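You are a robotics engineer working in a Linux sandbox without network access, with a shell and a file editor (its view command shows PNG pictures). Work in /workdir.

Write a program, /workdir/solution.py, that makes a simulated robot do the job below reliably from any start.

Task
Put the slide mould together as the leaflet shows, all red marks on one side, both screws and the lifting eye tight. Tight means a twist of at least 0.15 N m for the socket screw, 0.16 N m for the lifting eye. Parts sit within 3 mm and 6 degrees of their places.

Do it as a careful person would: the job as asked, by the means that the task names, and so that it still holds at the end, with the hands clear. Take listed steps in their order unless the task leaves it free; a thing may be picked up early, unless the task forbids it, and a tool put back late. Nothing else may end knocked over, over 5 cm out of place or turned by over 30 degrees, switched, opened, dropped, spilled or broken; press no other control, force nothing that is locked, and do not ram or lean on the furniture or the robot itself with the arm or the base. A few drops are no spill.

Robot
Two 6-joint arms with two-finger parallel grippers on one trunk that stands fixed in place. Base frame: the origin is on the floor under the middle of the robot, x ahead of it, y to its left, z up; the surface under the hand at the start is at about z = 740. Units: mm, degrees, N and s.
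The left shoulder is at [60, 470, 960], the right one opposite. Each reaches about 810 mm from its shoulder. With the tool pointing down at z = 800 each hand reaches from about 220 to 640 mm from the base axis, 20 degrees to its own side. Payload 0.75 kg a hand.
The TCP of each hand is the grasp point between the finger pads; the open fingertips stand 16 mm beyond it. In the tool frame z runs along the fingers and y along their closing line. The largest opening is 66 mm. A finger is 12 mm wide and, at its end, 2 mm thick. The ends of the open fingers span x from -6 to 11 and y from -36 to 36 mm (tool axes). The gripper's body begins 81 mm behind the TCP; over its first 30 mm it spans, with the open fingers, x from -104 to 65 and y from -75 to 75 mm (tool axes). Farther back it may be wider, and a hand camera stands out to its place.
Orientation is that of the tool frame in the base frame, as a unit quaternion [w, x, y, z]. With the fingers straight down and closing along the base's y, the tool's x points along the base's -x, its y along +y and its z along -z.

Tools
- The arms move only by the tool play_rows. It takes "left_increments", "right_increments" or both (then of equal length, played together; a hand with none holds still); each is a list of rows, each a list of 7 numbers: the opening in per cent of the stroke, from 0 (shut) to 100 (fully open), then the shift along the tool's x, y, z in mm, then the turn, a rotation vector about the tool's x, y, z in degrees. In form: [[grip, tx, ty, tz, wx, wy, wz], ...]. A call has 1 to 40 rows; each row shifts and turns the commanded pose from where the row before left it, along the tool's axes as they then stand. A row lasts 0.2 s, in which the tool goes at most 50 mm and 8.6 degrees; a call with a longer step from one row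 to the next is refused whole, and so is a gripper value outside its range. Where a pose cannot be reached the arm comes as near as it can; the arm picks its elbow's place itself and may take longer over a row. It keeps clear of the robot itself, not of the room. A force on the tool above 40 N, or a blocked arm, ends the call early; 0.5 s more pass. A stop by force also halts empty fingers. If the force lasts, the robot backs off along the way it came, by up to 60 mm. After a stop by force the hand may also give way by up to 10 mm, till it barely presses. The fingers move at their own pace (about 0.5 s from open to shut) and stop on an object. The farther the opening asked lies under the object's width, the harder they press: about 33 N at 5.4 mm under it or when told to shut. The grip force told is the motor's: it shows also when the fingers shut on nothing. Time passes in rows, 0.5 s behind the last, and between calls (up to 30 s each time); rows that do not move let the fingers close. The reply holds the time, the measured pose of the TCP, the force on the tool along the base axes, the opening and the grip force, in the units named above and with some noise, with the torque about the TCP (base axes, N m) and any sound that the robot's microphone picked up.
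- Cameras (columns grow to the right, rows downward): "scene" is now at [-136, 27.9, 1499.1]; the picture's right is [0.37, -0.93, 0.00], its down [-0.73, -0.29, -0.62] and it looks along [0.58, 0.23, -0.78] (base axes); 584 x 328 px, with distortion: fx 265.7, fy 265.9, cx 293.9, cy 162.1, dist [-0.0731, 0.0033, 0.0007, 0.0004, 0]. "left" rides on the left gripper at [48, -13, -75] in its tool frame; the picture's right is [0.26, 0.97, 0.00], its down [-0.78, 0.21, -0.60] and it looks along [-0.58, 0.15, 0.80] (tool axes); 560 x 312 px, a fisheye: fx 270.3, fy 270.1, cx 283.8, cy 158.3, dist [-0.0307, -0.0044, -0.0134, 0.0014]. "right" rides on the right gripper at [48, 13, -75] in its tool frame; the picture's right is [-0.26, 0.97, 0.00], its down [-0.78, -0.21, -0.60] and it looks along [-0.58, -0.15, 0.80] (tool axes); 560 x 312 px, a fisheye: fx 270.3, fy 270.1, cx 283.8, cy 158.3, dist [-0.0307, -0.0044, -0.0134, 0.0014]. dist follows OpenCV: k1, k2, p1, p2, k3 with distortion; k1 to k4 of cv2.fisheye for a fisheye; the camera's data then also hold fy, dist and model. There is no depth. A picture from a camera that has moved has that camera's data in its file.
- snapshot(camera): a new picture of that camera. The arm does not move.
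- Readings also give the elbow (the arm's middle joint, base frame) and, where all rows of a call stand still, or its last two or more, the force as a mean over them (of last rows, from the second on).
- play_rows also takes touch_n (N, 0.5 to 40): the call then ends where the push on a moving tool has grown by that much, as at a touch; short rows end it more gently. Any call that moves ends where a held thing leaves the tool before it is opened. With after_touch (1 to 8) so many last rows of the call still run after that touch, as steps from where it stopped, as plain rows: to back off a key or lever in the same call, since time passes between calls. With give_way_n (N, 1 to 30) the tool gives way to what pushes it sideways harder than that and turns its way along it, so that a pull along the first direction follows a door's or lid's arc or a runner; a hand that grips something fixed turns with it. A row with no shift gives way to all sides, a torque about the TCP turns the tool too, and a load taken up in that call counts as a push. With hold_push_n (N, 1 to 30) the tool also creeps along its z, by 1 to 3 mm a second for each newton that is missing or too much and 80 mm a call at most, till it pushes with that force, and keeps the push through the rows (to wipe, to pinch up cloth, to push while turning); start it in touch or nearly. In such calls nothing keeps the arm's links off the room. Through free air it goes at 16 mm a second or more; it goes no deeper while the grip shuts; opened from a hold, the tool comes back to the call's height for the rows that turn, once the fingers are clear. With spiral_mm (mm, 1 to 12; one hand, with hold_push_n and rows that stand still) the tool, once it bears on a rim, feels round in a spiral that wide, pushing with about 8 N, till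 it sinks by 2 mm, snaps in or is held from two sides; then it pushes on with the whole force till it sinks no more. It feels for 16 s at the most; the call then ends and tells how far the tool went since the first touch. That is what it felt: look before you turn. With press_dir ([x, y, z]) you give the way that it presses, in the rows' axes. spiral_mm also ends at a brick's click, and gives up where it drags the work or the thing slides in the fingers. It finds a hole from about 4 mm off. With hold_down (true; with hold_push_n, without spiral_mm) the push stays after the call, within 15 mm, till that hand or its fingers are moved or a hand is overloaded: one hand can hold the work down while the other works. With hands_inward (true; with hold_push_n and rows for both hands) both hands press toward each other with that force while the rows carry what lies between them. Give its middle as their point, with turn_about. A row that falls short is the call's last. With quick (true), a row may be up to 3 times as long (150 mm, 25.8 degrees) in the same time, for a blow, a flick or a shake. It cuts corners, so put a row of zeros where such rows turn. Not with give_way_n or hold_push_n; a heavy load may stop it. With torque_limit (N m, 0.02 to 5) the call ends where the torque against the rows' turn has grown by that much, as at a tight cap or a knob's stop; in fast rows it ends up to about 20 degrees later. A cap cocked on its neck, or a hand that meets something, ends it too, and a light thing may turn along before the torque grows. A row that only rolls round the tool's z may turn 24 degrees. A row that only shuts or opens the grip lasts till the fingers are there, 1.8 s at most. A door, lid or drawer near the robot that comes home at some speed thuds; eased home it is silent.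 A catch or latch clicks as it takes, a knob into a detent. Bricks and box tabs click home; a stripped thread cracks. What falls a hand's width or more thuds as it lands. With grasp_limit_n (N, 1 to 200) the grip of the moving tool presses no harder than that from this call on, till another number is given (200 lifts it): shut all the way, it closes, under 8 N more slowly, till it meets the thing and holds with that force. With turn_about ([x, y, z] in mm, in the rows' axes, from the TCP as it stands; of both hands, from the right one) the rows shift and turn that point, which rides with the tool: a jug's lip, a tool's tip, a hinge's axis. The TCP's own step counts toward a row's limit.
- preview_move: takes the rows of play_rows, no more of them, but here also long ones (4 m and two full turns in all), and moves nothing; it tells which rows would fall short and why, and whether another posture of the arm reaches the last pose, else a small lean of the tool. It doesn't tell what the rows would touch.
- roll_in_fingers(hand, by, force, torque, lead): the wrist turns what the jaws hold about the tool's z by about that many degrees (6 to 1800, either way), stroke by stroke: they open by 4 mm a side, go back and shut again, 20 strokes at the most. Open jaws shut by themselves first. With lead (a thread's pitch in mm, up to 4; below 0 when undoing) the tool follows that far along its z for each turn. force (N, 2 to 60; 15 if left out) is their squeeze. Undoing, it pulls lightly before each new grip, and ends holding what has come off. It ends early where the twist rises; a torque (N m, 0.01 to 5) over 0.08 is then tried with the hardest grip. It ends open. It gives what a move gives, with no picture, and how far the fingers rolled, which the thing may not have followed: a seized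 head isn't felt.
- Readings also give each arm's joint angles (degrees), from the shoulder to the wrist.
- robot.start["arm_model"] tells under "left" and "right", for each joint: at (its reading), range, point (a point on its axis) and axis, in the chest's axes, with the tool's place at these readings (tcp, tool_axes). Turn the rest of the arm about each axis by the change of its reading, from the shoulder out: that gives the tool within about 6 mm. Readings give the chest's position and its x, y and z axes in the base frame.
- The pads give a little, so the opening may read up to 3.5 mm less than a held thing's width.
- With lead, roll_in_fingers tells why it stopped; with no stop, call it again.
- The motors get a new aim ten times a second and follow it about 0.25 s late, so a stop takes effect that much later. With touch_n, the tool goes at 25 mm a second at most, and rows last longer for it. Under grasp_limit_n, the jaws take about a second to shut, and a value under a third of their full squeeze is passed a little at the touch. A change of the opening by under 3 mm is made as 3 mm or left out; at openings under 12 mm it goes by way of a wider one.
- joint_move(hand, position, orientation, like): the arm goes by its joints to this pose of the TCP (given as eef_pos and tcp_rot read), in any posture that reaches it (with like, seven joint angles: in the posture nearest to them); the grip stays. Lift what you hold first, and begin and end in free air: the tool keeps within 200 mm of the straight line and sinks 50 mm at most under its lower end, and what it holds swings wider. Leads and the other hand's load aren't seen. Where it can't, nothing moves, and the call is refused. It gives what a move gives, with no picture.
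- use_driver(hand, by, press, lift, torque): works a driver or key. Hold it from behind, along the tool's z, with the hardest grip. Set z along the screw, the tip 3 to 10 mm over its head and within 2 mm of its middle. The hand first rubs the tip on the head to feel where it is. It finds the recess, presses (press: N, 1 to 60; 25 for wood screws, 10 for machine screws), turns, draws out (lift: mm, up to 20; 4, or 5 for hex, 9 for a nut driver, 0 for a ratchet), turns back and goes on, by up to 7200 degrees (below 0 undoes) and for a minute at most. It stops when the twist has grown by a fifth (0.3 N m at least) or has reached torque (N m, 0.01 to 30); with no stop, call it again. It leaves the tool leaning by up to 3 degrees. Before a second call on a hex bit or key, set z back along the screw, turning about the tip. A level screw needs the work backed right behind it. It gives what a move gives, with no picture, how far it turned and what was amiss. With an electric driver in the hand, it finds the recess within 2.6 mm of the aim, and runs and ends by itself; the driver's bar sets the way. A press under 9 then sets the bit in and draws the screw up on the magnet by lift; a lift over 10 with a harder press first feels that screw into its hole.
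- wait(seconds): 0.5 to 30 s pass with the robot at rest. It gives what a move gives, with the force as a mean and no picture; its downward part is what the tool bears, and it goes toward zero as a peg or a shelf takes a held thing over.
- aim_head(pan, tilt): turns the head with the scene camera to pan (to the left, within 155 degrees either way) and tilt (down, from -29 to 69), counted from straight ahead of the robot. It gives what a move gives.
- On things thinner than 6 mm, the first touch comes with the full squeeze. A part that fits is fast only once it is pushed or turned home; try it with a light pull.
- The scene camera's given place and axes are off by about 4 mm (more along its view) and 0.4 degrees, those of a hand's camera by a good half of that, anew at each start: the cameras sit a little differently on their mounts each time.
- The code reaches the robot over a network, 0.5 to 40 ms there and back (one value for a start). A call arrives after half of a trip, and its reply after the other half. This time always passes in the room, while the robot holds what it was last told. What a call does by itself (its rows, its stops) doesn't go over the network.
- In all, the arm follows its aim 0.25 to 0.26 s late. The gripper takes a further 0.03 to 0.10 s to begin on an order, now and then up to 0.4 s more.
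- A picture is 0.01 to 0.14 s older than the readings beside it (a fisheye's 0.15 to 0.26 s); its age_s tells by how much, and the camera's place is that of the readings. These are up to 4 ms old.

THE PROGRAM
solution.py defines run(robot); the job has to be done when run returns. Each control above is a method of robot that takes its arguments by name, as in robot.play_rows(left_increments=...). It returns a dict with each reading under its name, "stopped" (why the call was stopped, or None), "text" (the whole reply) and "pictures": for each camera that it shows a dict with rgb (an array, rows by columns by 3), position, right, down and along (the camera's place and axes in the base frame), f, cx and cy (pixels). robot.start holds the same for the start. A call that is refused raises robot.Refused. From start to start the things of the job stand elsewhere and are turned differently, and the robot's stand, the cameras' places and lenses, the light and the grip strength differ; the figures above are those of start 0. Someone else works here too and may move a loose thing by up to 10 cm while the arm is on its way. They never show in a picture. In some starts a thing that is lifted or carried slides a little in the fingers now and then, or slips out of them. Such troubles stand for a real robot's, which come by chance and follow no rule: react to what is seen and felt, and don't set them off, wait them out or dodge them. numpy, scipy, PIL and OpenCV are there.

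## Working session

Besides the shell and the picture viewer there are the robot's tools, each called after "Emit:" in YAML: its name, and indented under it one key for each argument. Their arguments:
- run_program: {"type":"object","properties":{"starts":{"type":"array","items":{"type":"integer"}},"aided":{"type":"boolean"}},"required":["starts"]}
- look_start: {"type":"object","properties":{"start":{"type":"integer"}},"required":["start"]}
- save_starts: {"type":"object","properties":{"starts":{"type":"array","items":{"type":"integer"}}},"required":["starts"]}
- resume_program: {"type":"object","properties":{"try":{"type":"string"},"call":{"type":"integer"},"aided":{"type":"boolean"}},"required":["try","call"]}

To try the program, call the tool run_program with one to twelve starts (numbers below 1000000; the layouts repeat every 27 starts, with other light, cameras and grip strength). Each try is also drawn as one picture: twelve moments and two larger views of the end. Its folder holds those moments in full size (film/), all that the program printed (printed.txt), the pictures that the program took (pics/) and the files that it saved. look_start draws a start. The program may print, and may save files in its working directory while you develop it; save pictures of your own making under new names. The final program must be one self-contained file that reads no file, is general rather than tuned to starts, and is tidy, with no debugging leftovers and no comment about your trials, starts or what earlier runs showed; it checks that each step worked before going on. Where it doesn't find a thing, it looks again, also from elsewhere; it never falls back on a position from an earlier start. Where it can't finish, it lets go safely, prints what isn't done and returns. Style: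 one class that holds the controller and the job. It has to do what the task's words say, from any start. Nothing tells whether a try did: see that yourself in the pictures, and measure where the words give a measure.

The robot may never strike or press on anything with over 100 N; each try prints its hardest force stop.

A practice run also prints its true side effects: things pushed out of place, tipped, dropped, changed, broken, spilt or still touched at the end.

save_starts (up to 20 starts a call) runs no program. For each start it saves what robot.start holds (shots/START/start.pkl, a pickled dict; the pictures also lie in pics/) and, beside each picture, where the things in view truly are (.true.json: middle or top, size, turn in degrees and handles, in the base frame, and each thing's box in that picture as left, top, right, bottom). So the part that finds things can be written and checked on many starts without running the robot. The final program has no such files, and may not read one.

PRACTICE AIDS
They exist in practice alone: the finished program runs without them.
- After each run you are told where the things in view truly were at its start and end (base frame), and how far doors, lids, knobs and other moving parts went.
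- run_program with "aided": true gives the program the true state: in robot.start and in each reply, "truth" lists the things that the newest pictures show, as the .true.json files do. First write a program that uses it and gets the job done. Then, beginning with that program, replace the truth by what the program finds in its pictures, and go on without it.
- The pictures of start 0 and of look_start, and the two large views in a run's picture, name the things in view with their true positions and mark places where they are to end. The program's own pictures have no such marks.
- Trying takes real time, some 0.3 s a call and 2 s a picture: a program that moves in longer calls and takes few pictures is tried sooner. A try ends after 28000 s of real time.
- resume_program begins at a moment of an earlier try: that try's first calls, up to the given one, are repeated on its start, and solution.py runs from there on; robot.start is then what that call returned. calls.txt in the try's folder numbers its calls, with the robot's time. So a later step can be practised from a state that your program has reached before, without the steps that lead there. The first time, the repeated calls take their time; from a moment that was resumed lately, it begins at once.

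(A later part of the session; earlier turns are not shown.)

```bash
cd /workdir && head -c 29000 src/f_job.py
```

```text
# ---------------------------------------------------------------- the job

TABLE_AREA = (170, 760, -440, 660)
NUDGE = 125.0
TRIES = 12
PITCH = 1.25
TWIST = 0.24
HOLD_STARTS = [(0, 0, 0, 4), (0, 0, 0, 9), (7, 0, 0, 6), (-7, 0, 0, 6), (0, 0, 5, 4), (0, 0, -5, 4), (0, 5, 0, 6),
               (0, -5, 0, 6), (0, 0, 11, 4), (0, 0, -10, 4), (15, 0, 0, 6), (-15, 0, 0, 6), (26, 0, 0, 6), (-26, 0, 0, 6)]
RUB = [(-2, -1.5), (-5, -3), (-5, -1), (-5, 1), (-5, 3), (-2, 3), (2, 3), (5, 3), (5, 1), (5, -1), (5, -3), (2, -1.5), (0, 0)]
SURVEY = {'left': [('base', 0, 0), ('base', 0, -70), ('base', 0, 70), ('top plate', 0, 0), ('cavity plate', -15, 0),
                   ('top plate', 15, 60)],
          'right': [('rack', 0, 0), ('rack', 0, 70), ('rack', -15, -70), ('core', -10, 0), ('base', 20, 0),
                    ('base', 20, 60)]}


def new_thing(name, on=None, place=None):
    """It stands at place on another thing, or on the table; pose is None while it is held or lost.

    A lost part was last at the point last, and may have dropped into one of its homes."""
    return Record(name=name, kind=KINDS[name], shape=SHAPES[name], pose=None, on=on, place=place, seat=None, last=None,
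                  homes=[], tried=[], turned=0.0, stuck=False, done=False)


def square(point, half):
    return point[0] - half, point[0] + half, point[1] - half, point[1] + half


def coloured(view, kind, pose):
    """Tells whether a picture lacks grey where a yellow or red part would be."""
    grey = sample(view, view.colours['grey'], carry(pose, kind.marks[0][0][2])[None]).mean()
    return kind.colour not in ('yellow', 'red') or grey < 0.6


def middle_of(thing, pose=None):
    return carry(thing.pose if pose is None else pose, thing.kind.middle)


class MouldJob:
    """Works the robot's arms and cameras, and puts the slide mould together with them."""

    def __init__(self, robot):
        self.robot, self.now = robot, robot.start
        self.arms = [new_arm('left', 1), new_arm('right', -1)]
        self.things = [new_thing(name) for name in ('base', 'top plate', 'cavity plate', 'core', 'rack', 'insert', 'bush', 'eye')]
        self.base, self.rack = self.thing('base'), self.thing('rack')
        self.things += [new_thing(name, self.rack, frame(place)) for name, place in RACKED]
        self.wall = np.zeros((len(MAP_X), len(MAP_Y)))
        self.offside = self.clutter = self.wall > 0
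        self.scene, self.calibrated = None, False

    # ------------------------------------------------------------ readings and moves

    def call(self, tool, **options):
        reply = getattr(self.robot, tool)(**options)
        if 'time_s' in reply:
            self.now = reply
        self.record(tool, options, reply)  #D
        return reply

    def reading(self, arm, name):
        return self.now[f'{arm.name}_{name}']

    def told_pose(self, arm):
        return pose_of(self.reading(arm, 'eef_pos'), self.reading(arm, 'tcp_rot'))

    def joints(self, arm):
        """The joint angles as read; the tool's pose tells them more finely than their own readings."""
        joints, spare = solve(arm.told, self.told_pose(arm))
        return joints if spare > 0.5 else np.delete(self.reading(arm, 'joint angles'), 2)

    def tool(self, arm):
        """Where the tool truly is."""
        return pose_at(arm, self.joints(arm) + arm.zeros)

    def sync(self, arm):
        """Sets the command, which is no longer known after a stop, to a pose at which the arm stays where it is."""
        joints = self.joints(arm)
        aim = joints - (lag_terms(arm, joints, np.zeros(6)) * arm.lag).sum(1)
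        pose = pose_at(arm.told, aim)
        try:
            self.call('joint_move', hand=arm.name, position=pose[:3, 3].tolist(), like=np.insert(aim, 2, 0).tolist(),
                      orientation=np.roll(Rotation.from_matrix(pose[:3, :3]).as_quat(), 1).tolist())
        except self.robot.Refused:
            self.log('  sync refused')  #D
            aim = joints
        arm.aim = aim

    def play(self, arm, aims=(), still=0, **options):
        """Takes the command through joint angles, then holds it for some rows. Gives why it was stopped, or None."""
        if arm.aim is None:
            self.sync(arm)
        steps = []
        poses = [pose_at(arm.told, joints) for joints in [arm.aim, *aims]]
        for start, end in zip(poses, poses[1:]):
            step = step_between(start, end)
            count = int(max(np.linalg.norm(step[:3]) / 48, np.linalg.norm(step[3:]) / 8.4)) + 1
            stages = [between(start, end, index / count) for index in range(count + 1)]
            steps += [step_between(a, b).tolist() for a, b in zip(stages, stages[1:])]
        rows = [[100 * arm.opening / STROKE, *step] for step in steps + [[0] * 6] * still]
        for first in range(0, len(rows), 40):
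            reply = self.call('play_rows', **{f'{arm.name}_increments': rows[first:first + 40]}, **options)
            stop = reply['stopped'] or ('out of reach' if 'out of reach' in reply['text'] else None)
            if stop or 'spiral_mm' in options:
                for other in self.arms:
                    other.aim = None
                self.sync(arm)
                if arm.part and 'left the tool' in str(stop):
                    self.miss(arm)
                return stop
        arm.aim = [arm.aim, *aims][-1]
        return None

    def glide(self, arm, path, free=True, **options):
        """Takes the arm through true joint angles, ahead of its lag. In free air it learns that lag, and must get there."""
        if arm.aim is None:
            self.sync(arm)
        here = self.joints(arm)
        if arm.load and arm.load.mass > 0.5:
            path = spare_shoulder(arm, here + arm.zeros, path)
        lag, run, aims = here - arm.aim, np.zeros(6), []
        for joints in path - arm.zeros:
            change = joints - here
            run = np.where(change * run >= 0, run + change, change)
            expected = (lag_terms(arm, joints, np.sign(change)) * arm.lag).sum(1)
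            lag = lag + (expected - lag) * (1 - np.exp(-np.abs(change) / 0.2))
            aims.append(joints - lag)
            here = joints
        arm.parked = False
        stop = self.play(arm, aims, **options)
        self.note_lag(arm, here, run, free and not stop)  #D
        if free and stop:
            raise RuntimeError(f'the {arm.name} arm did not get there: {stop}')
        if free:
            learn_lag(arm, here, run, self.joints(arm) - arm.aim)
        return stop

    def line(self, arm, pose, step=15, **options):
        return self.glide(arm, joint_path(arm, straight(arm, self.tool(arm), pose, step)), **options)

    def rise(self, arm, height):
        """Goes straight up, slowly at first."""
        start = self.tool(arm)
        self.line(arm, raised(start, 10), 4, free=False)
        self.line(arm, raised(start, height), 8)

    def travel(self, arm, pose):
        """Takes the tool to a pose, over all that stands in its way, with the other arm parked."""
        for other in self.arms:
            if other is not arm:
                self.park(other)
        self.glide(arm, way_to(arm, self.room(), self.tool(arm), pose))

    def park(self, arm):
        if not arm.parked:
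            self.glide(arm, way_to(arm, self.room(), self.tool(arm), arm.park))
            arm.parked = True

    def grip(self, arm, opening):
        """Moves the fingers, and gives the opening that they come to."""
        arm.opening = opening
        for _ in range(3):
            if not self.play(arm, still=3):
                break
        return self.reading(arm, 'opening')

    def seek(self, arm, force):
        """Feels for a hole in a spiral, pressing straight down."""
        down = -self.told_pose(arm)[2, :3]
        self.play(arm, still=10, hold_push_n=force, spiral_mm=4, press_dir=down.tolist())

    # ------------------------------------------------------------ what stands where

    def thing(self, name):
        return next(thing for thing in self.things if thing.name == name)

    def riders(self, thing):
        return [other for other in self.things if other.on is thing]

    def standing(self, but=None):
        """The things whose places are known, leaving out one and what it carries."""
        return [thing for thing in self.things
                if thing.pose is not None and (but is None or (thing is not but and thing.on is not but))]

    def room(self, but=None):
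        return new_room(self.standing(but), self.wall, self.clutter)

    def settle(self, thing, pose):
        """Notes where a thing is, and with it all that it carries. None: its place isn't known."""
        if pose is not None and thing.kind.large and thing.on is None:
            pose = flat(*pose[:2, 3], TABLE, yaw_of(pose))
        thing.pose = pose
        for rider in self.riders(thing):
            rider.pose = None if pose is None else pose @ rider.place

    def lodge(self, part, home):
        """Notes that a part stands at a place on another thing."""
        part.on, part.place, part.seat = home.on, home.place, home.seat
        self.settle(part, home.on.pose @ home.place)

    def uproot(self, thing):
        """Notes that a thing is no longer where it was."""
        thing.last = thing.pose[:3, 3]
        thing.homes = [Record(on=thing.on, place=thing.place, seat=thing.seat)] if thing.on else []
        thing.on = thing.seat = None
        self.settle(thing, None)

    def miss(self, arm):
        """Notes that the held part has gone."""
        part, arm.part, arm.load = arm.part, None, None
        part.last = carry(self.tool(arm), arm.hold[:3, 3])
        raise RuntimeError(f'the {part.name} slipped out of the fingers')

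    # ------------------------------------------------------------ looking

    def look(self, arm):
        """A picture from a hand's camera. The first ones tell, by the fingers, how the camera is mounted."""
        self.call('wait', seconds=0.5)
        view = new_view(self.call('snapshot', camera=arm.name)['pictures'][arm.name])
        arm.opening_read = self.reading(arm, 'opening')
        if len(arm.mounts) < 6 and not arm.part:
            told = view.pose = inverse(self.told_pose(arm)) @ view.pose
            fingers = new_body(finger_shape(arm.opening_read), np.eye(4))
            found = fit(view, [fingers], told, (2, 2, 3.5, 0.25, 0.25, 0.25), 6)
            arm.mounts.append((found.score, step_between(found.pose, told)))
            best = max(score for score, _ in arm.mounts)
            arm.mount = moved(told, np.median([step for score, step in arm.mounts if score > best - 0.08], 0))
            self.log('mount', arm.name, found.score, arm.mounts[-1][1])  #D
        arm.view = view
        self.note_view(arm, view)  #D
        return aimed(arm, self.tool(arm), arm.opening_read)

    def look_at(self, arms, tools_of, bodies):
        """Looks at some bodies from the first safe pose, among those offered for each arm, that shows them well."""
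        room, offers = self.room(), []
        for arm in arms:
            points = bulk(arm)
            for rank, tool in enumerate(tools_of(arm)):
                tool = within_reach(arm, tool)
                cost = posture_costs(arm, tool)
                if np.isfinite(cost) and clearance(room, tool, points) > (8 if self.calibrated else 40):
                    view = aimed(arm, tool, max(arm.opening, arm.opening_read if arm.part else 0))
                    others = self.near(bodies[0].pose[:3, 3]) + [body for body in bodies if not hasattr(body, 'kind')]
                    shown = sum(len(visible(view, body, others)) for body in bodies)
                    offers.append((shown, rank + 0.3 * cost + arm.parked, arm, tool))
        if not offers:
            raise RuntimeError('there is no place from which to look')
        most = max(offer[0] for offer in offers)
        _, _, arm, tool = min((offer for offer in offers if offer[0] >= 0.7 * most), key=lambda offer: offer[1])
        self.travel(arm, tool)
        return self.look(arm)

    def look_over(self, arms, body, point, distance, rolls=(0, 80, -80)):
        """Looks at a body from well above it."""
        return self.look_at(arms, lambda arm: viewpoints(arm, point, distance, (0, -20, 20, 40, 55), rolls), [body])

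    def near(self, point, but=None):
        return [thing for thing in self.standing(but)
                if np.linalg.norm(thing.pose[:2, 3] - point[:2]) < (300 if thing.kind.large else 150)]

    def measure(self, view, thing, pose, doubt, spread=None):
        """Fits a thing, with all that it carries, to a picture, starting from a pose."""
        kind = thing.kind
        if spread is None and not kind.large:
            spread = (5, 5, 0, 0, 0, 0 if kind.round and abs(pose[2, 2]) > 0.9 else 10)
        elif spread is None and not view.fisheye:
            spread = (5, 5, 0 if self.calibrated else 5, 0, 0, 4)
        elif spread is None:
            spread = (5, 5, 1.5, 0.3, 0.3, 3) if self.calibrated else (12, 12, 12, 4, 4, 4)
        bodies = [new_body(kind.shape, pose)] + [new_body(rider.shape, pose @ rider.place) for rider in self.riders(thing)]
        origin = frame(middle_of(thing, pose))
        tinted = thing.name == 'eye' and pose[2, 2] < 0.7
        found = fit(view, bodies, origin, spread, doubt, self.near(origin[:3, 3], thing), tinted)
        found.pose = found.pose @ inverse(origin) @ pose
        return found

    def marks(self, thing, rest):
        """The colours by which a thing shows: on the rack, those of its parts; on the base, those of its highest plate."""
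        riders = self.riders(thing)
        plates = [rider for rider in riders if rider.name.endswith('plate')]
        if plates:
            plate = max(plates, key=lambda rider: rider.place[2, 3])
            return [(colour, weight, points if colour == 'any' else carry(plate.place, points))
                    for colour, weight, points in plate.kind.marks[0]]
        marks = list(thing.kind.marks[rest])
        for rider in riders if thing is self.rack else []:
            for colour, weight, points in rider.kind.marks[0]:
                points = carry(rider.place, points)
                share = {'pin': 0.05, 'washer': 0.1, 'screw': 0.2}.get(rider.name, 0.25)
                marks.append((colour, weight * share, points[points[:, 2] > 22][:10]))
        return [mark for mark in marks if len(mark[2])]

    def grounds(self, thing, area):
        """The level places within an area on which a thing may lie: the table and, for a small part, the large things."""
        grounds = [Record(on=None, floor=TABLE, area=area, others=self.standing(thing),
                          allowed=lambda places: thing.kind.large | ~self.offside[cells_of(places)])]
        large = [other for other in self.standing(thing) if other.kind.deck and not thing.kind.large]
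        tops = heights_of(large, self.wall)
        for other in large:
            floor, points = other.pose[2, 3] + other.kind.deck, carry(other.pose, other.kind.points)
            low, high = np.maximum(points.min(0)[:2], area[::2]), np.minimum(points.max(0)[:2], area[1::2])
            if (low < high).all():
                others = [body for body in self.standing(thing)
                          if body is not other and carry(body.pose, body.kind.crown)[2] > floor + 1]
                grounds.append(Record(on=other.on or other, floor=floor, area=(low[0], high[0], low[1], high[1]), others=others,
                                      allowed=lambda places: np.abs(tops[cells_of(places)] - places[..., 2]) < 1))
        return grounds

    def guesses(self, view, thing, area, count=3):
        """Where, within an area, a picture may show a thing; the likeliest first."""
        kind, found = thing.kind, []
        for index, rest in enumerate(kind.rests):
            long = np.ptp(carry(rest, kind.points)[:, :2], axis=0).max() > 50
            turns = [0] if kind.round and abs(rest[2, 2]) > 0.9 else range(0, 360, 5 if long else 15)
            pitch = 3 if kind.large else 1.25 if view.fisheye else 2
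            spots = [(*place, ground.on) for ground in self.grounds(thing, area) for place in spot(
                view, self.marks(thing, index), ground.area, turns, pitch, ground.others, count, ground.allowed, ground.floor)]
            for colour, pose, on in sorted(spots, key=lambda place: -place[0])[:count]:
                found.append(self.measure(view, thing, pose @ rest, 2.5 * pitch))
                found[-1].colour, found[-1].on = colour, on
        found.sort(key=lambda guess: -guess.score - guess.colour)
        self.note_guesses(view, thing, found)  #D
        return found

    def adopt(self, thing, guess):
        """Notes that a thing lies where a guess has it."""
        thing.on, thing.place = guess.on, guess.on and inverse(guess.on.pose) @ guess.pose
        self.settle(thing, guess.pose)

    def track(self, view, thing, widely=True):
        """Tells whether a picture shows a thing at its known place or, widely, as far off as someone may have moved it."""
        found = self.measure(view, thing, thing.pose, 5)
        found.on = None
        self.note_fit('track', view, thing, found)  #D
        if found.score < thing.kind.sure + 0.15 and widely:
            for guess in self.guesses(view, thing, square(thing.pose[:3, 3], NUDGE)):
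                likely = not thing.kind.large or angle_between(guess.pose[:3, 0], thing.pose[:3, 0]) < 60
                if likely and guess.score > found.score + 0.05 and guess.colour > thing.kind.plain / 2:
                    found = guess
        if found.score > thing.kind.sure:
            self.adopt(thing, found)
        return found.score > thing.kind.sure

    def keep_up_with(self, view, arm, thing):
        """Tracks a thing in a close picture, and else in one from farther off. Tells whether the close one did."""
        if self.track(view, thing):
            return True
        if not self.track(self.look_over([arm], thing, middle_of(thing), 300), thing):
            self.uproot(thing)
            raise RuntimeError(f'the {thing.name} is not where it was')
        return False

    def sight(self, view, part):
        """Tells whether a picture shows a part on the thing that carries it, and notes just where."""
        found = self.measure(view, part, part.pose, 3, (2, 2, 0, 0, 0, 0 if part.kind.round else 6))
        self.note_fit('sight', view, part, found)  #D
        if found.score > 0.35:
            part.pose, part.place = found.pose, inverse(part.on.pose) @ found.pose
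        return found.score > 0.35

    def inspect(self, part):
        """Looks how a part lies at its noted place on the base or the rack; tells whether it is there."""
        kind, carrier, seat = part.kind, part.on, part.seat
        nominal = seat.place @ flat(0, 0, 0, yaw_of(part.place) * seat.spins) if seat else part.place
        spread = (0.7, 0.7, 4, 0, 0, 0) if kind.round else (2, 2, 4, 2, 2, 2) if kind.large else (0.7, 0.7, 4, 1, 1, 15)
        starts = [frame(height * Z) for height in (np.arange(-seat.thread, seat.entry + 5, 4.5) if seat else [0, 4])]
        starts += [frame((4 * way, 0, 3.3), turn(-2.2 * way * Y)) for way in (-1, 1) if kind.large]
        point = carry(part.pose, kind.crown)

        def offers(arm, again):
            tool = self.tool(arm)
            close = [moved(tool, (*back, 0, 0, 0)) for back in ((0, 0, 0), (0, 0, -30), (40, 0, -40), (90, 0, -60))]
            far = viewpoints(arm, point, 240 if kind.large else 180, (0, -20, 20, 40), (80, -80) if again else (0, 80, -80))
            return far if again or np.linalg.norm(tool[:3, 3] - point) > 130 else close + far

        for again in (False, True):
            view = self.look_at(self.arms, lambda arm: offers(arm, again), [part])
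            part.on = None
            under = self.measure(view, carrier, carrier.pose, 3)
            part.on = carrier
            self.note_fit('under', view, carrier, under)  #D
            pose = (under.pose if under.score > 0.45 else carrier.pose) @ nominal
            fits = [self.measure(view, part, pose @ start, 2.5, spread) for start in starts]
            found = max(fits, key=lambda found: found.score - 0.003 * abs((found.pose - pose @ inverse(nominal) @ part.place)[2, 3]))
            self.note_fit('seated', view, part, found)  #D
            self.log('  lies', step_between(pose, found.pose), coloured(view, kind, found.pose))  #D
            if found.score > kind.sure - 0.05 and coloured(view, kind, found.pose) and (found.pose - pose)[2, 3] > -9:
                part.place = nominal @ inverse(pose) @ found.pose
                self.settle(carrier, pose @ inverse(nominal))
                return True
        return False

    def weigh_up(self, view, arm):
        """Finds how the part lies in the fingers: about as it was gripped, unless it has clearly slid since."""
        part, pivot = arm.part, frame(arm.grasp.middle)
        bare = Record(**{**vars(view), 'pose': arm.mount, 'screens': view.screens[:1]})
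        spread = (2, 1, 2, 4, 5, 2) if part.kind.large else (2, 1, 2, 1, 3, 0) if part.kind.round else (2, 1, 2, 4, 4, 3)
        best = None
        for pitch, roll, slide, doubt in HOLD_STARTS:
            start = pivot @ frame(axes=turn((roll, pitch, 0))) @ inverse(pivot) @ arm.gripped @ frame(slide * Z)
            firm = (1, 1, 0.25, 1, 0.5, 1) if part.name == 'eye' else 1
            found = fit(bare, [new_body(part.shape, start)], pivot, np.multiply(spread, firm), doubt)
            if best is None or found.score > best.score + 0.04 + 0.06 * (part.name == 'eye'):
                best = Record(score=found.score, pose=found.pose @ inverse(pivot) @ start, seen=found.seen, slid=bool(best))
            if best.score > 0.7:
                break
        self.note_hold(bare, arm, best)  #D
        if best.score > part.kind.sure and sum(best.seen) >= 8:
            arm.hold = best.pose
            if best.slid or part.kind.large:
                arm.gripped = best.pose
        view.screens[1:] = [new_body(part.shape, inverse(arm.mount) @ arm.hold)]

    # ------------------------------------------------------------ getting to know the place

    def survey(self):
        """Finds the large things, and what else is in the way, in a picture from the head."""
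        for arm in self.arms:
            self.park(arm)
        view = self.scene = new_view(self.call('snapshot', camera='scene')['pictures']['scene'])
        large = [thing for thing in self.things[:5] if thing.on is None]
        if self.calibrated:
            steady = [body for thing in large if thing.pose is not None for body in [thing] + self.riders(thing)]
            found = fit(view, steady, view.pose, (6, 6, 8, 0.5, 0.5, 0.5), 12)
            view.pose = view.pose @ inverse(found.pose) @ view.pose
            self.log('scene camera', found.scores)  #D
        for thing in large:
            if thing.pose is not None and self.measure(view, thing, thing.pose, 3).score > 0.55:
                continue
            best = self.guesses(view, thing, TABLE_AREA)[0]
            if best.score > 0.45:
                self.settle(thing, best.pose)
        self.chart()

    def chart(self):
        """Notes what the head's last picture shows besides the table and the known things."""
        self.offside, self.clutter = table_map(self.scene, self.standing())
        self.wall = back_wall(self.offside)

    def first_sight(self, view, thing):
        """Finds a large thing in a picture from a hand whose place is as yet some degrees and centimetres off."""
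        best = None
        for _, pose in spot(view, self.marks(thing, 0), square(thing.pose[:3, 3], 45),
                            yaw_of(thing.pose) + np.arange(-9, 10, 3), 3, [], 2):
            ray = view.pose[:3, 3] - pose[:3, 3]
            for height in (0, -14, 14):
                found = self.measure(view, thing, shifted(pose, ray / ray[2] * height), 10)
                again = self.measure(view, thing, found.pose, 10) if found.score < 0.75 else found
                best = max([found, again] + [best] * bool(best), key=lambda guess: guess.score)
                if best.score > 0.75:
                    return best
        return best

    def calibrate_arms(self):
        """Looks at the large things from several sides with each hand, to learn where the arms truly point."""
        sightings = []
        for arm in self.arms:
            self.look(arm)
            own = []
            for name, tilt, roll in SURVEY[arm.name] + [(name, tilt - 10, roll + 35) for name, tilt, roll in SURVEY[arm.name]]:
                thing = self.thing(name)
                if thing.pose is None or len(own) == 6:
                    continue
                tilts = tilt + np.array([0, 10, -10, 20, -20, 30, 40])
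                try:
                    view = self.look_at([arm], lambda arm: viewpoints(arm, thing.pose[:3, 3], 260, tilts, [roll], 885), [thing])
                except RuntimeError:
                    continue
                found = self.first_sight(view, thing)
                self.note_fit('first', view, thing, found)  #D
                if found.score > 0.62:
                    own.append(new_sighting(arm, self.joints(arm), view, thing, found))
            if len(own) < 3:
                raise RuntimeError(f'the {arm.name} hand sees too little to find its bearings')
            sightings += own
        guesses = {thing.name: thing.pose for thing in self.standing()}
        while True:
            places, misfits = calibrate(self.arms, sightings, guesses)
            self.log('misfits', misfits)  #D
            if misfits.max() < 2.5 or len(sightings) <= 8:
                break
            sightings.pop(misfits.argmax())
        for name, pose in places.items():
            self.settle(self.thing(name), pose)
        self.calibrated = True
        self.note_calibration()  #D

    def confirm(self, part, pose):
        """Looks closely, from two sides, at a place on the table where a part may lie; tells whether it does."""
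        kind, found = part.kind, []
        for rolls in ((0, 80, -80), (-70, 70, 130, -130, 20)):
            point = middle_of(part, pose)
            try:
                view = self.look_over(self.arms, new_body(part.shape, pose), point, 250 if kind.large else 190, rolls)
            except RuntimeError:
                break
            likely = [guess for guess in self.guesses(view, part, square(point, 12 if found else 35), 4)
                      if guess.score > kind.sure + (-0.08 if found else 0.03) and guess.colour > kind.plain]
            if not likely or found and np.linalg.norm(middle_of(part, likely[0].pose) - point) > 5:
                return False
            found.append(likely[0])
            pose = likely[0].pose
        if found:
            self.adopt(part, max(found, key=lambda guess: guess.score))
        return bool(found)

    def locate(self, part, thorough=True):
        """Finds a part on the table: where it last was, from the head, and else by going over it with the hands."""
        tried = []

        def follow(view, area, most):
            for guess in self.guesses(view, part, area, 10):
                point = middle_of(part, guess.pose)
                near = min(np.linalg.norm((point - arm.root[:3, 3])[:2]) for arm in self.arms) < 770
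                fresh = all(np.linalg.norm(point - other) > 25 for other in tried)
                if most and near and fresh and guess.score + guess.colour > 0.55 and guess.colour > part.kind.plain / 2:
                    tried.append(point)
                    most -= 1
                    if self.confirm(part, guess.pose):
                        return True
            return False

        def search(point, distance):
            try:
                view = self.look_over(self.arms, new_body(SHAPES['insert'], frame(point)), point, distance)
            except RuntimeError:
                return False
            return follow(view, square(point, distance / 2), 2)

        if part.last is not None and search(np.r_[part.last[:2], TABLE], 300):
            return
        if not follow(self.scene, TABLE_AREA, 5) and thorough and not any(search(point, 340) for point in SWEEP):
            raise RuntimeError(f'the {part.name} is nowhere to be seen')

    def find(self, thing):
        """Finds a lost thing: in a place into which it may have dropped, or else on the table."""
        for home in sorted(thing.homes, key=lambda home: np.linalg.norm(carry(home.on.pose, home.place[:3, 3]) - thing.last)):
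            if np.linalg.norm((carry(home.on.pose, home.place[:3, 3]) - thing.last)[:2]) < 120:
                self.lodge(thing, home)
                if self.inspect(thing):
                    return
                thing.on = thing.seat = thing.pose = None
        self.survey()
        if thing.pose is None:
            self.locate(thing)
            self.chart()

    # --------
```

```bash
cd /workdir && tail -c +28990 src/f_job.py
```

```text
 # ------------------------------------------------------------ taking and putting

    def meets_trunk(self, arm, tool):
        """Asks the robot whether its own body is in the way of a pose."""
        if trunk_gap(tool) > 30:
            return False
        if arm.aim is None:
            self.sync(arm)
        joints = solve(arm, tool)[0] - arm.zeros
        aim = joints - (lag_terms(arm, joints, np.sign(joints - solve(arm, raised(tool, 20))[0] + arm.zeros)) * arm.lag).sum(1)
        step = step_between(pose_at(arm.told, arm.aim), shifted(pose_at(arm.told, aim), -2 * X))
        return "robot's body" in self.call('preview_move', **{f'{arm.name}_increments': [[100, *step]]})['text']

    def plan(self, part, seat):
        """The next hop of a part on its way to its seat."""
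        kind, room = part.kind, self.room(part)
        goal = self.base.pose @ seat.place
        stations = [new_station(spins_of(part.pose) if kind.round else [part.pose], part.seat)]
        stations += stations_for(kind, part.pose, self.arms, room)
        if part.name == 'eye':
            stations += [new_station([pose], EYE_STAND) for pose in spins_of(self.base.pose @ EYE_STAND.place)]
        stations.append(new_station(spins_of(goal) if seat.spins else [goal], seat))
        routes = best_routes(kind, self.arms, room, stations)
        for route in sorted(routes, key=lambda route: route.cost + 15 * part.tried.count((route.arm.name, route.number))):
            if not self.meets_trunk(route.arm, route.start @ route.grasp.pose):
                self.note_route(part, route)  #D
                return route
        raise RuntimeError(f'there is no way to take the {part.name} to its place')

    def come_down(self, arm, part, grasp, tool):
        """Lowers the open fingers round a part, and does it again if they come to rest too far off."""
        for _ in range(3):
            self.line(arm, raised(tool, -3.5 if grasp.floor == 0 else 0), 6, free=grasp.floor != 0)
            error = tool[:3, :3].T @ (self.tool(arm) - tool)[:3, 3]
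            height = (self.tool(arm) - tool)[2, 3]
            self.log('  at grasp', error, height)  #D
            if abs(error[0]) < 2.5 and (-1.8 < height < 2.2 or part.kind.large or grasp.floor == 0 and height < 1):
                break
            self.line(arm, raised(tool, 14), 5)
        else:
            self.line(arm, tool, 5, free=False)
        if (self.tool(arm) - tool)[2, 3] > 3.5:
            raise RuntimeError(f'the fingers did not get down to the {part.name}')

    def take(self, part, route):
        """Picks a part up. Gives False if it has been moved, so that the plan no longer holds."""
        arm, grasp = route.arm, route.grasp
        spin, planned = inverse(part.pose) @ route.start, route.start @ grasp.pose
        top = carry(route.start, part.kind.points)[:, 2].max()
        clear = max(25, top - carry(planned, TIPS)[:, 2].min() + 9)
        arm.opening = grasp.opening
        backs = [(90, 0, -95), (60, 0, -130), (0, 0, -100)] if part.kind.large else [(0, 0, -HOVER), (30, 0, -HOVER - 20)]
        offers = [moved(planned, (*back, 0, 0, 0)) for back in backs] + [raised(planned, HOVER + 25), raised(planned, 150)]
        before, view = part.pose, self.look_at([arm], lambda arm: offers, [part])
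        if not self.keep_up_with(view, arm, part.on or part):
            return False
        if part.on and not self.sight(view, part) and not self.inspect(part):
            self.uproot(part)
            raise RuntimeError(f'the {part.name} is not where it was')
        pose = part.pose
        if part.kind.round and abs(before[2, 2]) > 0.9:
            spin = frame(axes=pose[:3, :3].T @ route.start[:3, :3])
        tool = pose @ spin @ grasp.pose
        if np.linalg.norm(tool[:3, 3] - planned[:3, 3]) > 12 or np.linalg.norm(step_between(planned, tool)[3:]) > 12:
            return False
        part.tried.append((arm.name, route.number))
        if np.linalg.norm((self.tool(arm) - tool)[:2, 3]) > 12:
            self.travel(arm, raised(tool, max(clear, 0.8 * (self.tool(arm) - tool)[2, 3])))
        self.line(arm, raised(tool, clear), 10)
        view = self.look(arm)
        if not self.track(view, part.on or part, widely=False) or part.on and not self.sight(view, part):
            return False
        pose = part.pose @ spin
        self.come_down(arm, part, grasp, pose @ grasp.pose)
        width = self.grip(arm, 0)
        self.log('  shut', width, 'of', grasp.width)  #D
        if not -5 < width - grasp.width < 2.5:
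            self.grip(arm, grasp.opening)
            raise RuntimeError(f'the fingers did not close on the {part.name} as they should')
        offset = carry(inverse(self.tool(arm)) @ pose @ grasp.pose, grasp.middle) - grasp.middle
        arm.hold = arm.gripped = frame(offset * (1, 0, 1)) @ inverse(grasp.held)
        arm.part, arm.route, arm.grasp = part, route, grasp
        height, on_table = max(45, part.seat.entry + 25 if part.seat else 0), part.on is None
        self.uproot(part)
        part.tried.clear()
        part.stuck, part.turned = False, 0.0
        arm.load = load_of(part.kind, arm.hold)
        if part.kind.mass > 0.5 and on_table:
            self.draw_in(arm)
        self.rise(arm, height)
        self.check_grip(arm)
        self.weigh_up(self.look(arm), arm)
        return True

    def draw_in(self, arm):
        """Slides a gripped part over the table to where the shoulder can lift it."""
        tool = self.tool(arm)
        shift = best_slide(arm, self.room(), tool)
        self.log('  strain', strain(arm, tool, arm.load), 'slide', shift)  #D
        if shift.any():
            load, arm.load = arm.load, None
            try:
                self.line(arm, shifted(tool, shift), 6, free=False)
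            finally:
                arm.load = load if arm.part else None
            self.log('  slid', (self.tool(arm) - tool)[:3, 3], strain(arm, self.tool(arm), load))  #D

    def check_grip(self, arm):
        if self.reading(arm, 'opening') < 0.4 * arm.grasp.width:
            self.miss(arm)

    def let_go(self, arm, pose, seat=None):
        """Opens the fingers on a part that has come to rest at a pose, and rises clear of it."""
        part, grasp = arm.part, arm.grasp
        top = carry(pose, part.kind.points)[:, 2].max() - carry(self.tool(arm), TIPS)[:, 2].min()
        arm.part = arm.load = None
        if seat:
            self.lodge(part, Record(on=self.base, place=inverse(self.base.pose) @ pose, seat=seat))
        else:
            self.settle(part, pose)
        self.grip(arm, grasp.width + 4 if seat and seat.tight else grasp.opening)
        self.rise(arm, max(45, top + 15))

    def set_down(self, arm, pose):
        """Puts the held part on the table."""
        tool = raised(pose @ inverse(arm.hold), arm.grasp.short)
        self.travel(arm, raised(tool, 30))
        self.check_grip(arm)
        self.line(arm, raised(tool, 12), 8)
        arm.load = None
        self.line(arm, raised(tool, 0.5 if arm.grasp.short else -1.5), 4, free=False)
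        shift = (self.tool(arm) @ arm.hold - pose)[:3, 3]
        self.log('  set down', shift)  #D
        self.let_go(arm, shifted(pose, shift * (1, 1, 0)))

    def lay_down(self, arm):
        """Lowers the held part till it rests on whatever is under it, and lets go."""
        tool, arm.load = self.tool(arm), None
        height = headroom(self.room().near, tool @ arm.hold, arm.part.kind.points)
        self.line(arm, raised(tool, -height - 3), 5, free=False, touch_n=8)
        self.let_go(arm, self.tool(arm) @ arm.hold)

    def line_up(self, arm, seat, place):
        """Brings the held part just over its seat, by sight. Gives the pose that it is to come to."""
        part = arm.part
        above = raised(self.base.pose @ place @ inverse(arm.hold), seat.entry + 18)
        ahead, aside = unit(above[:3, 0] * (1, 1, 0)), unit(above[:3, 1] * (1, 1, 0))
        steps = [100 * ahead, 110 * aside, -110 * aside, 70 * ahead + 70 * aside, 70 * ahead - 70 * aside]
        offers = [shifted(above, step + 12 * Z) for step in steps]
        if not part.name.endswith('plate'):
            offers = [above, raised(above, 15), raised(above, 35), shifted(above, 40 * ahead + 30 * Z)]
        if strain(arm, above, arm.load) > LIFTABLE - 0.5:
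            lowest = max(solve(arm, raised(above, 12))[0][1], self.joints(arm)[1] + arm.zeros[1]) + 0.3
            offers = [raised(offer, height) for height in (0, 25, 50, 75) for offer in offers + [shifted(above, -110 * ahead)]]
            offers = [offer for offer in offers if solve(arm, within_reach(arm, offer))[0][1] < lowest]
        before = self.base.pose
        view = self.look_at([arm], lambda arm: offers, [self.base] + self.riders(self.base))
        self.check_grip(arm)
        self.weigh_up(view, arm)
        close = self.keep_up_with(view, arm, self.base)
        goal = self.base.pose @ place
        if not close or np.linalg.norm((self.base.pose - before)[:2, 3]) > 15:
            if not np.isfinite(grasp_costs(arm, self.room(), goal[None], arm.grasp, seat, True)[0]):
                raise RuntimeError('the base has been moved')
            self.travel(arm, raised(goal @ inverse(arm.hold), seat.entry + 30))
            self.track(self.look(arm), self.base, widely=False)
            goal = self.base.pose @ place
        if np.linalg.norm((self.tool(arm) @ arm.hold - goal)[:2, 3]) > 12:
            self.line(arm, raised(goal @ inverse(arm.hold), seat.entry + 30), 12)
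            self.line(arm, raised(goal @ inverse(arm.hold), seat.entry + 14), 8)
            self.weigh_up(self.look(arm), arm)
        return goal

    def lower(self, arm, seat, goal):
        """Lowers the held part into its seat, feeling for the way where it catches. Tells whether it got there."""
        tool, last = goal @ inverse(arm.hold), max(seat.short, arm.grasp.short)
        self.line(arm, raised(tool, max(seat.entry, last) + 3), 4)
        self.log('  over seat', step_between(goal, self.tool(arm) @ arm.hold))  #D
        depths = [depth for depth in np.arange(seat.entry - 7, last + 2, -10)] + [last]
        for depth in depths:
            final = depth == last
            if final:
                load, arm.load = arm.load, None if not last else arm.load
            self.line(arm, raised(tool, depth - (2.5 if final and not last else 0)), 3, free=False)
            gap = (self.tool(arm) - tool)[:3, 3]
            self.log('  lowered to', depth, gap, self.reading(arm, 'ft_force'))  #D
            limit = min(depth + 3.5, seat.entry - 1.7) if final else depth + 3.5
            if final and arm.part.name == 'core':
                limit = 2.2
                if gap[2] > 1:
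                    corners = [carry(goal, (x, y, -2.5)) - goal[:3, 3] for x, y in RUB]
                    self.glide(arm, joint_path(arm, [shifted(tool, corner) for corner in corners]), free=False)
            elif gap[2] > limit and seat.entry > 2:
                self.seek(arm, 8)
            gap = (self.tool(arm) - tool)[:3, 3]
            self.log('  then', gap)  #D
            if (gap[2] > limit or np.hypot(*gap[:2]) > 5) and seat.entry > 2:
                arm.load = load if final else arm.load
                return False
            if gap[2] < last + 1:
                break
            tool = shifted(tool, gap * (1, 1, 0))
        return True

    def put_in(self, arm, seat, pose):
        """Puts the held part into a seat on the base. The eye gets its first turn there, so that it stands."""
        part, place = arm.part, inverse(self.base.pose) @ pose
        part.homes.append(Record(on=self.base, place=place, seat=seat))
        for _ in range(3):
            goal = self.line_up(arm, seat, place)
            if self.lower(arm, seat, goal):
                break
            self.rise(arm, max(15, seat.entry + 18 - (self.tool(arm) @ arm.hold - goal)[2, 3]))
        else:
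            raise RuntimeError(f'the {part.name} does not go in')
        if seat.thread and part.name == 'eye':
            start = self.tool(arm)
            foot = (goal[:3, 3] + carry(start, arm.hold[:3, 3])) / 2
            self.glide(arm, first_stroke(arm, self.room(), raised(start, -2), foot), free=False)
            part.turned = -turn_of(self.tool(arm) @ inverse(start))[2] % 360
            self.log('  first stroke', part.turned, (self.tool(arm) @ arm.hold - goal)[:3, 3])  #D
            goal = goal @ flat(0, 0, 0, -part.turned)
        self.let_go(arm, goal, seat)

    # ------------------------------------------------------------ tightening, pressing and checking

    def tighten(self, part):
        """Turns a screw or the eye, which stands in its thread, stroke by stroke till it is tight."""
        seat, room, eye = part.seat, self.room(part), part.name == 'eye'
        foot = carry(self.base.pose, seat.place[:3, 3])
        plans = [plan for plan in (strokes_at(arm, room, foot, eye) for arm in self.arms) if plan]
        if not plans:
            raise RuntimeError(f'there is no room to turn the {part.name}')
        strokes = min(plans, key=lambda plan: plan.cost)
        arm, facing_now, shift = strokes.arm, heading(part.pose[:3, 1]), np.zeros(3)
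        self.log('STROKES', arm.name, strokes.cost, strokes.lean, len(strokes.poses))  #D

        def next_stroke():
            poses = [shifted(pose, shift + Z * max(0, strokes.fall - part.turned / 360 * PITCH)) for pose in strokes.poses]
            askew = [abs((heading(pose[:3, 1]) - facing_now + 90) % 180 - 90) * eye for pose in poses[:-4]]
            return poses[next((index for index, angle in enumerate(askew) if angle < 5.5), int(np.argmin(askew))):]

        arm.opening = strokes.opening + 6
        self.travel(arm, raised(next_stroke()[0], 40))
        if not self.track(self.look(arm), self.base, widely=False):
            self.keep_up_with(self.look(arm), arm, self.base)
            raise RuntimeError('the base has been moved')
        shift = (carry(self.base.pose, seat.place[:3, 3]) - foot) * (1, 1, 0)
        self.line(arm, next_stroke()[0], 6, free=False)
        full, stops = 360 * seat.thread / PITCH, 0
        for _ in range(int(2 * full / (10 * len(strokes.poses))) + 8):
            poses = next_stroke()
            self.grip(arm, strokes.opening)
            self.glide(arm, way_back(arm, self.tool(arm), poses), free=False)
            width = self.grip(arm, 0)
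            if not -4 < width - strokes.width < 3:
                raise RuntimeError(f'the fingers lost the {part.name} while turning it')
            start = self.joints(arm)
            stop = self.glide(arm, joint_path(arm, poses[1:]), free=False, torque_limit=TWIST)
            angle = sweep_of(arm, start, self.joints(arm))
            part.turned += angle
            facing_now = heading(self.tool(arm)[:3, 1])
            self.note_stroke(arm, part, part.turned, angle, width, stop, poses)  #D
            stops = stops + 1 if stop and angle < 15 else 0
            if stops == 2:
                break
        else:
            raise RuntimeError(f'the {part.name} does not get tight')
        self.grip(arm, strokes.opening)
        self.rise(arm, 45)
        part.place = seat.place @ flat(0, 0, -seat.thread, facing_now - 90 - yaw_of(self.base.pose))
        self.settle(self.base, self.base.pose)

    def press(self, part):
        """Pushes a part down with the tips of the shut fingers. Gives how far over its seat it is felt to be then."""
        home = self.base.pose @ part.seat.place
        tools = np.array([pose @ new_grasp((0, 0, 0), 0, lean, 0, 0, depth=0).pose
                          for lean in (0, -15, 15, -30, 30) for pose in spins_of(frame(carry(home, part.kind.crown)))])
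        room, offers = self.room(part), []
        for arm in self.arms:
            turns = np.array([np.linalg.norm(step_between(self.tool(arm), tool)[3:]) for tool in tools])
            costs = tool_costs(arm, room, raised_all(tools, 2), finger_points(0), 30)
            costs += turns / 60 + 8 * (1 + tools[:, 2, 2]) + 2 * arm.parked
            offers.append((costs.min(), arm, tools[costs.argmin()]))
        cost, arm, tool = min(offers, key=lambda offer: offer[0])
        height = (part.pose - home)[2, 3]
        if np.isfinite(cost):
            arm.opening = 0
            self.travel(arm, raised(tool, max(0, height) + 25))
            self.line(arm, raised(tool, max(0, height) + 10), 5)
            self.line(arm, raised(tool, -12), 3, free=False)
            self.log('  pressed', (self.tool(arm) - tool)[:3, 3], self.reading(arm, 'ft_force'))  #D
            height = (self.tool(arm) - tool)[2, 3]
            self.line(arm, raised(tool, height + 10), 4, free=False)
            self.line(arm, raised(tool, height + 45), 10)
            arm.opening = 40
        return height

    def finish(self, part):
        """Sees to it that a part in its seat is home there and tight; else it is stuck, and has to be put in anew."""
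        def height():
            if not self.inspect(part):
                self.uproot(part)
                raise RuntimeError(f'the {part.name} is not in its place')
            ends = part.kind.points if part.kind.large else [(0, 0, 0)]
            return (carry(part.place, ends) - carry(seat.place, ends))[:, 2].max() - 0.7 * part.kind.large

        seat = part.seat
        gap = height()
        if seat.thread and gap < 4:
            self.tighten(part)
            gap = height() + seat.thread
        elif gap > 2 or part.name.endswith('plug'):
            gap = self.press(part)
            gap = min(gap, height())
        part.done, part.stuck = gap < 2.5, gap > 2.5 and part.turned < 360
        if part.done:
            part.place = seat.place @ flat(0, 0, -seat.thread, yaw_of(part.place) * seat.spins)
            self.settle(self.base, self.base.pose)
        self.note_done(part, gap)  #D

    # ------------------------------------------------------------ the whole job

    def hop(self, part, seat):
        """Takes a part one hop toward its seat; once it is seen to be home there, it is done."""
        route = next((arm.route for arm in self.arms if arm.part is part), None)
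        if not route:
            for thing in [self.base] + [home.on for home in part.homes] + [part.on, part]:
                if thing and thing.pose is None:
                    self.find(thing)
            if part.seat is not seat or part.stuck:
                if part.kind.mass > 0.5:
                    self.survey()
                route = self.plan(part, seat)
                if not self.take(part, route):
                    return
        if route and route.seat:
            self.put_in(route.arm, route.seat, route.end)
        elif route:
            self.set_down(route.arm, route.end)
        if part.seat is seat:
            self.finish(part)

    def recover(self):
        """Puts down what a hand still holds, where there is room and strength for that, and lifts the hands clear."""
        for arm in self.arms:
            if arm.part:
                self.check_grip(arm)
                kind, room = arm.part.kind, self.room()
                arm.load = load_of(kind, arm.hold)
                self.rise(arm, 20)
                tool, out = self.tool(arm), distance_from(arm.root[:3, 3])
                least = out(tool[None, :3, 3])[0] - 30 if strain(arm, tool, arm.load) > LIFTABLE + 0.3 else 0
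                stations = table_stations(kind, room, kind.rests, distance_from(tool[:3, 3]))
                if carry(arm.route.start, kind.points)[:, 2].min() < TABLE + 2 and kind.large:
                    stations.append(new_station([arm.route.start], cost=4))
                offers = [(cost + station.cost, pose) for station in stations if out(station.poses[:1, :3, 3])[0] > least
                          for cost, pose in zip(grasp_costs(arm, room, station.poses, arm.grasp, None, True), station.poses)]
                cost, pose = min(offers, key=lambda offer: offer[0], default=(np.inf, None))
                if np.isfinite(cost):
                    self.set_down(arm, pose)
            elif not arm.parked:
                self.grip(arm, max(arm.opening, min(STROKE, self.reading(arm, 'opening') + 6)))
                self.rise(arm, 50)

    def assemble(self, name, seat):
        """Brings a part of that name into its seat, by as many hops and tries as it takes."""
        def remoteness(part):
            return min(np.linalg.norm((part.pose - arm.root)[:2, 3]) for arm in self.arms) if part.pose is not None else 999

        part = min((thing for thing in self.things if thing.name == name and not thing.done), key=remoteness)
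        trouble = None
        for _ in range(TRIES):
            try:
                if trouble:
                    self.recover()
                trouble = None
                self.hop(part, seat)
            except (RuntimeError, self.robot.Refused) as error:
                trouble = error
                self.log('TROUBLE', trouble)  #D
            if part.done:
                return
        raise RuntimeError(trouble or f'the {name} could not be put in its place')

    def get_ready(self):
        self.call('aim_head', pan=5, tilt=55)
        self.survey()
        self.calibrate_arms()
        self.survey()
        for name in ('insert', 'bush', 'eye'):
            self.locate(self.thing(name), thorough=False)
        self.chart()
        self.note_world()  #D

    def leave_off(self):
        """Lets go of whatever is held, and takes both hands clear."""
        for _ in range(3):
            try:
                self.recover()
                for arm in self.arms:
                    if arm.part:
                        self.lay_down(arm)
                    self.park(arm)
                return
            except (RuntimeError, self.robot.Refused) as trouble:
                print(f'While taking the hands clear: {trouble}.')

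    def run(self):
        steps = list(STEPS)
        try:
            self.get_ready()
            while steps:
                self.assemble(*steps[0])
                steps.pop(0)
            print('The mould is put together.')
        except (RuntimeError, self.robot.Refused) as trouble:
            print(f'Stopped: {trouble}. Not done: {", ".join(name for name, _ in steps)}.')
        self.leave_off()


def run(robot):
    MouldJob(robot).run()
```

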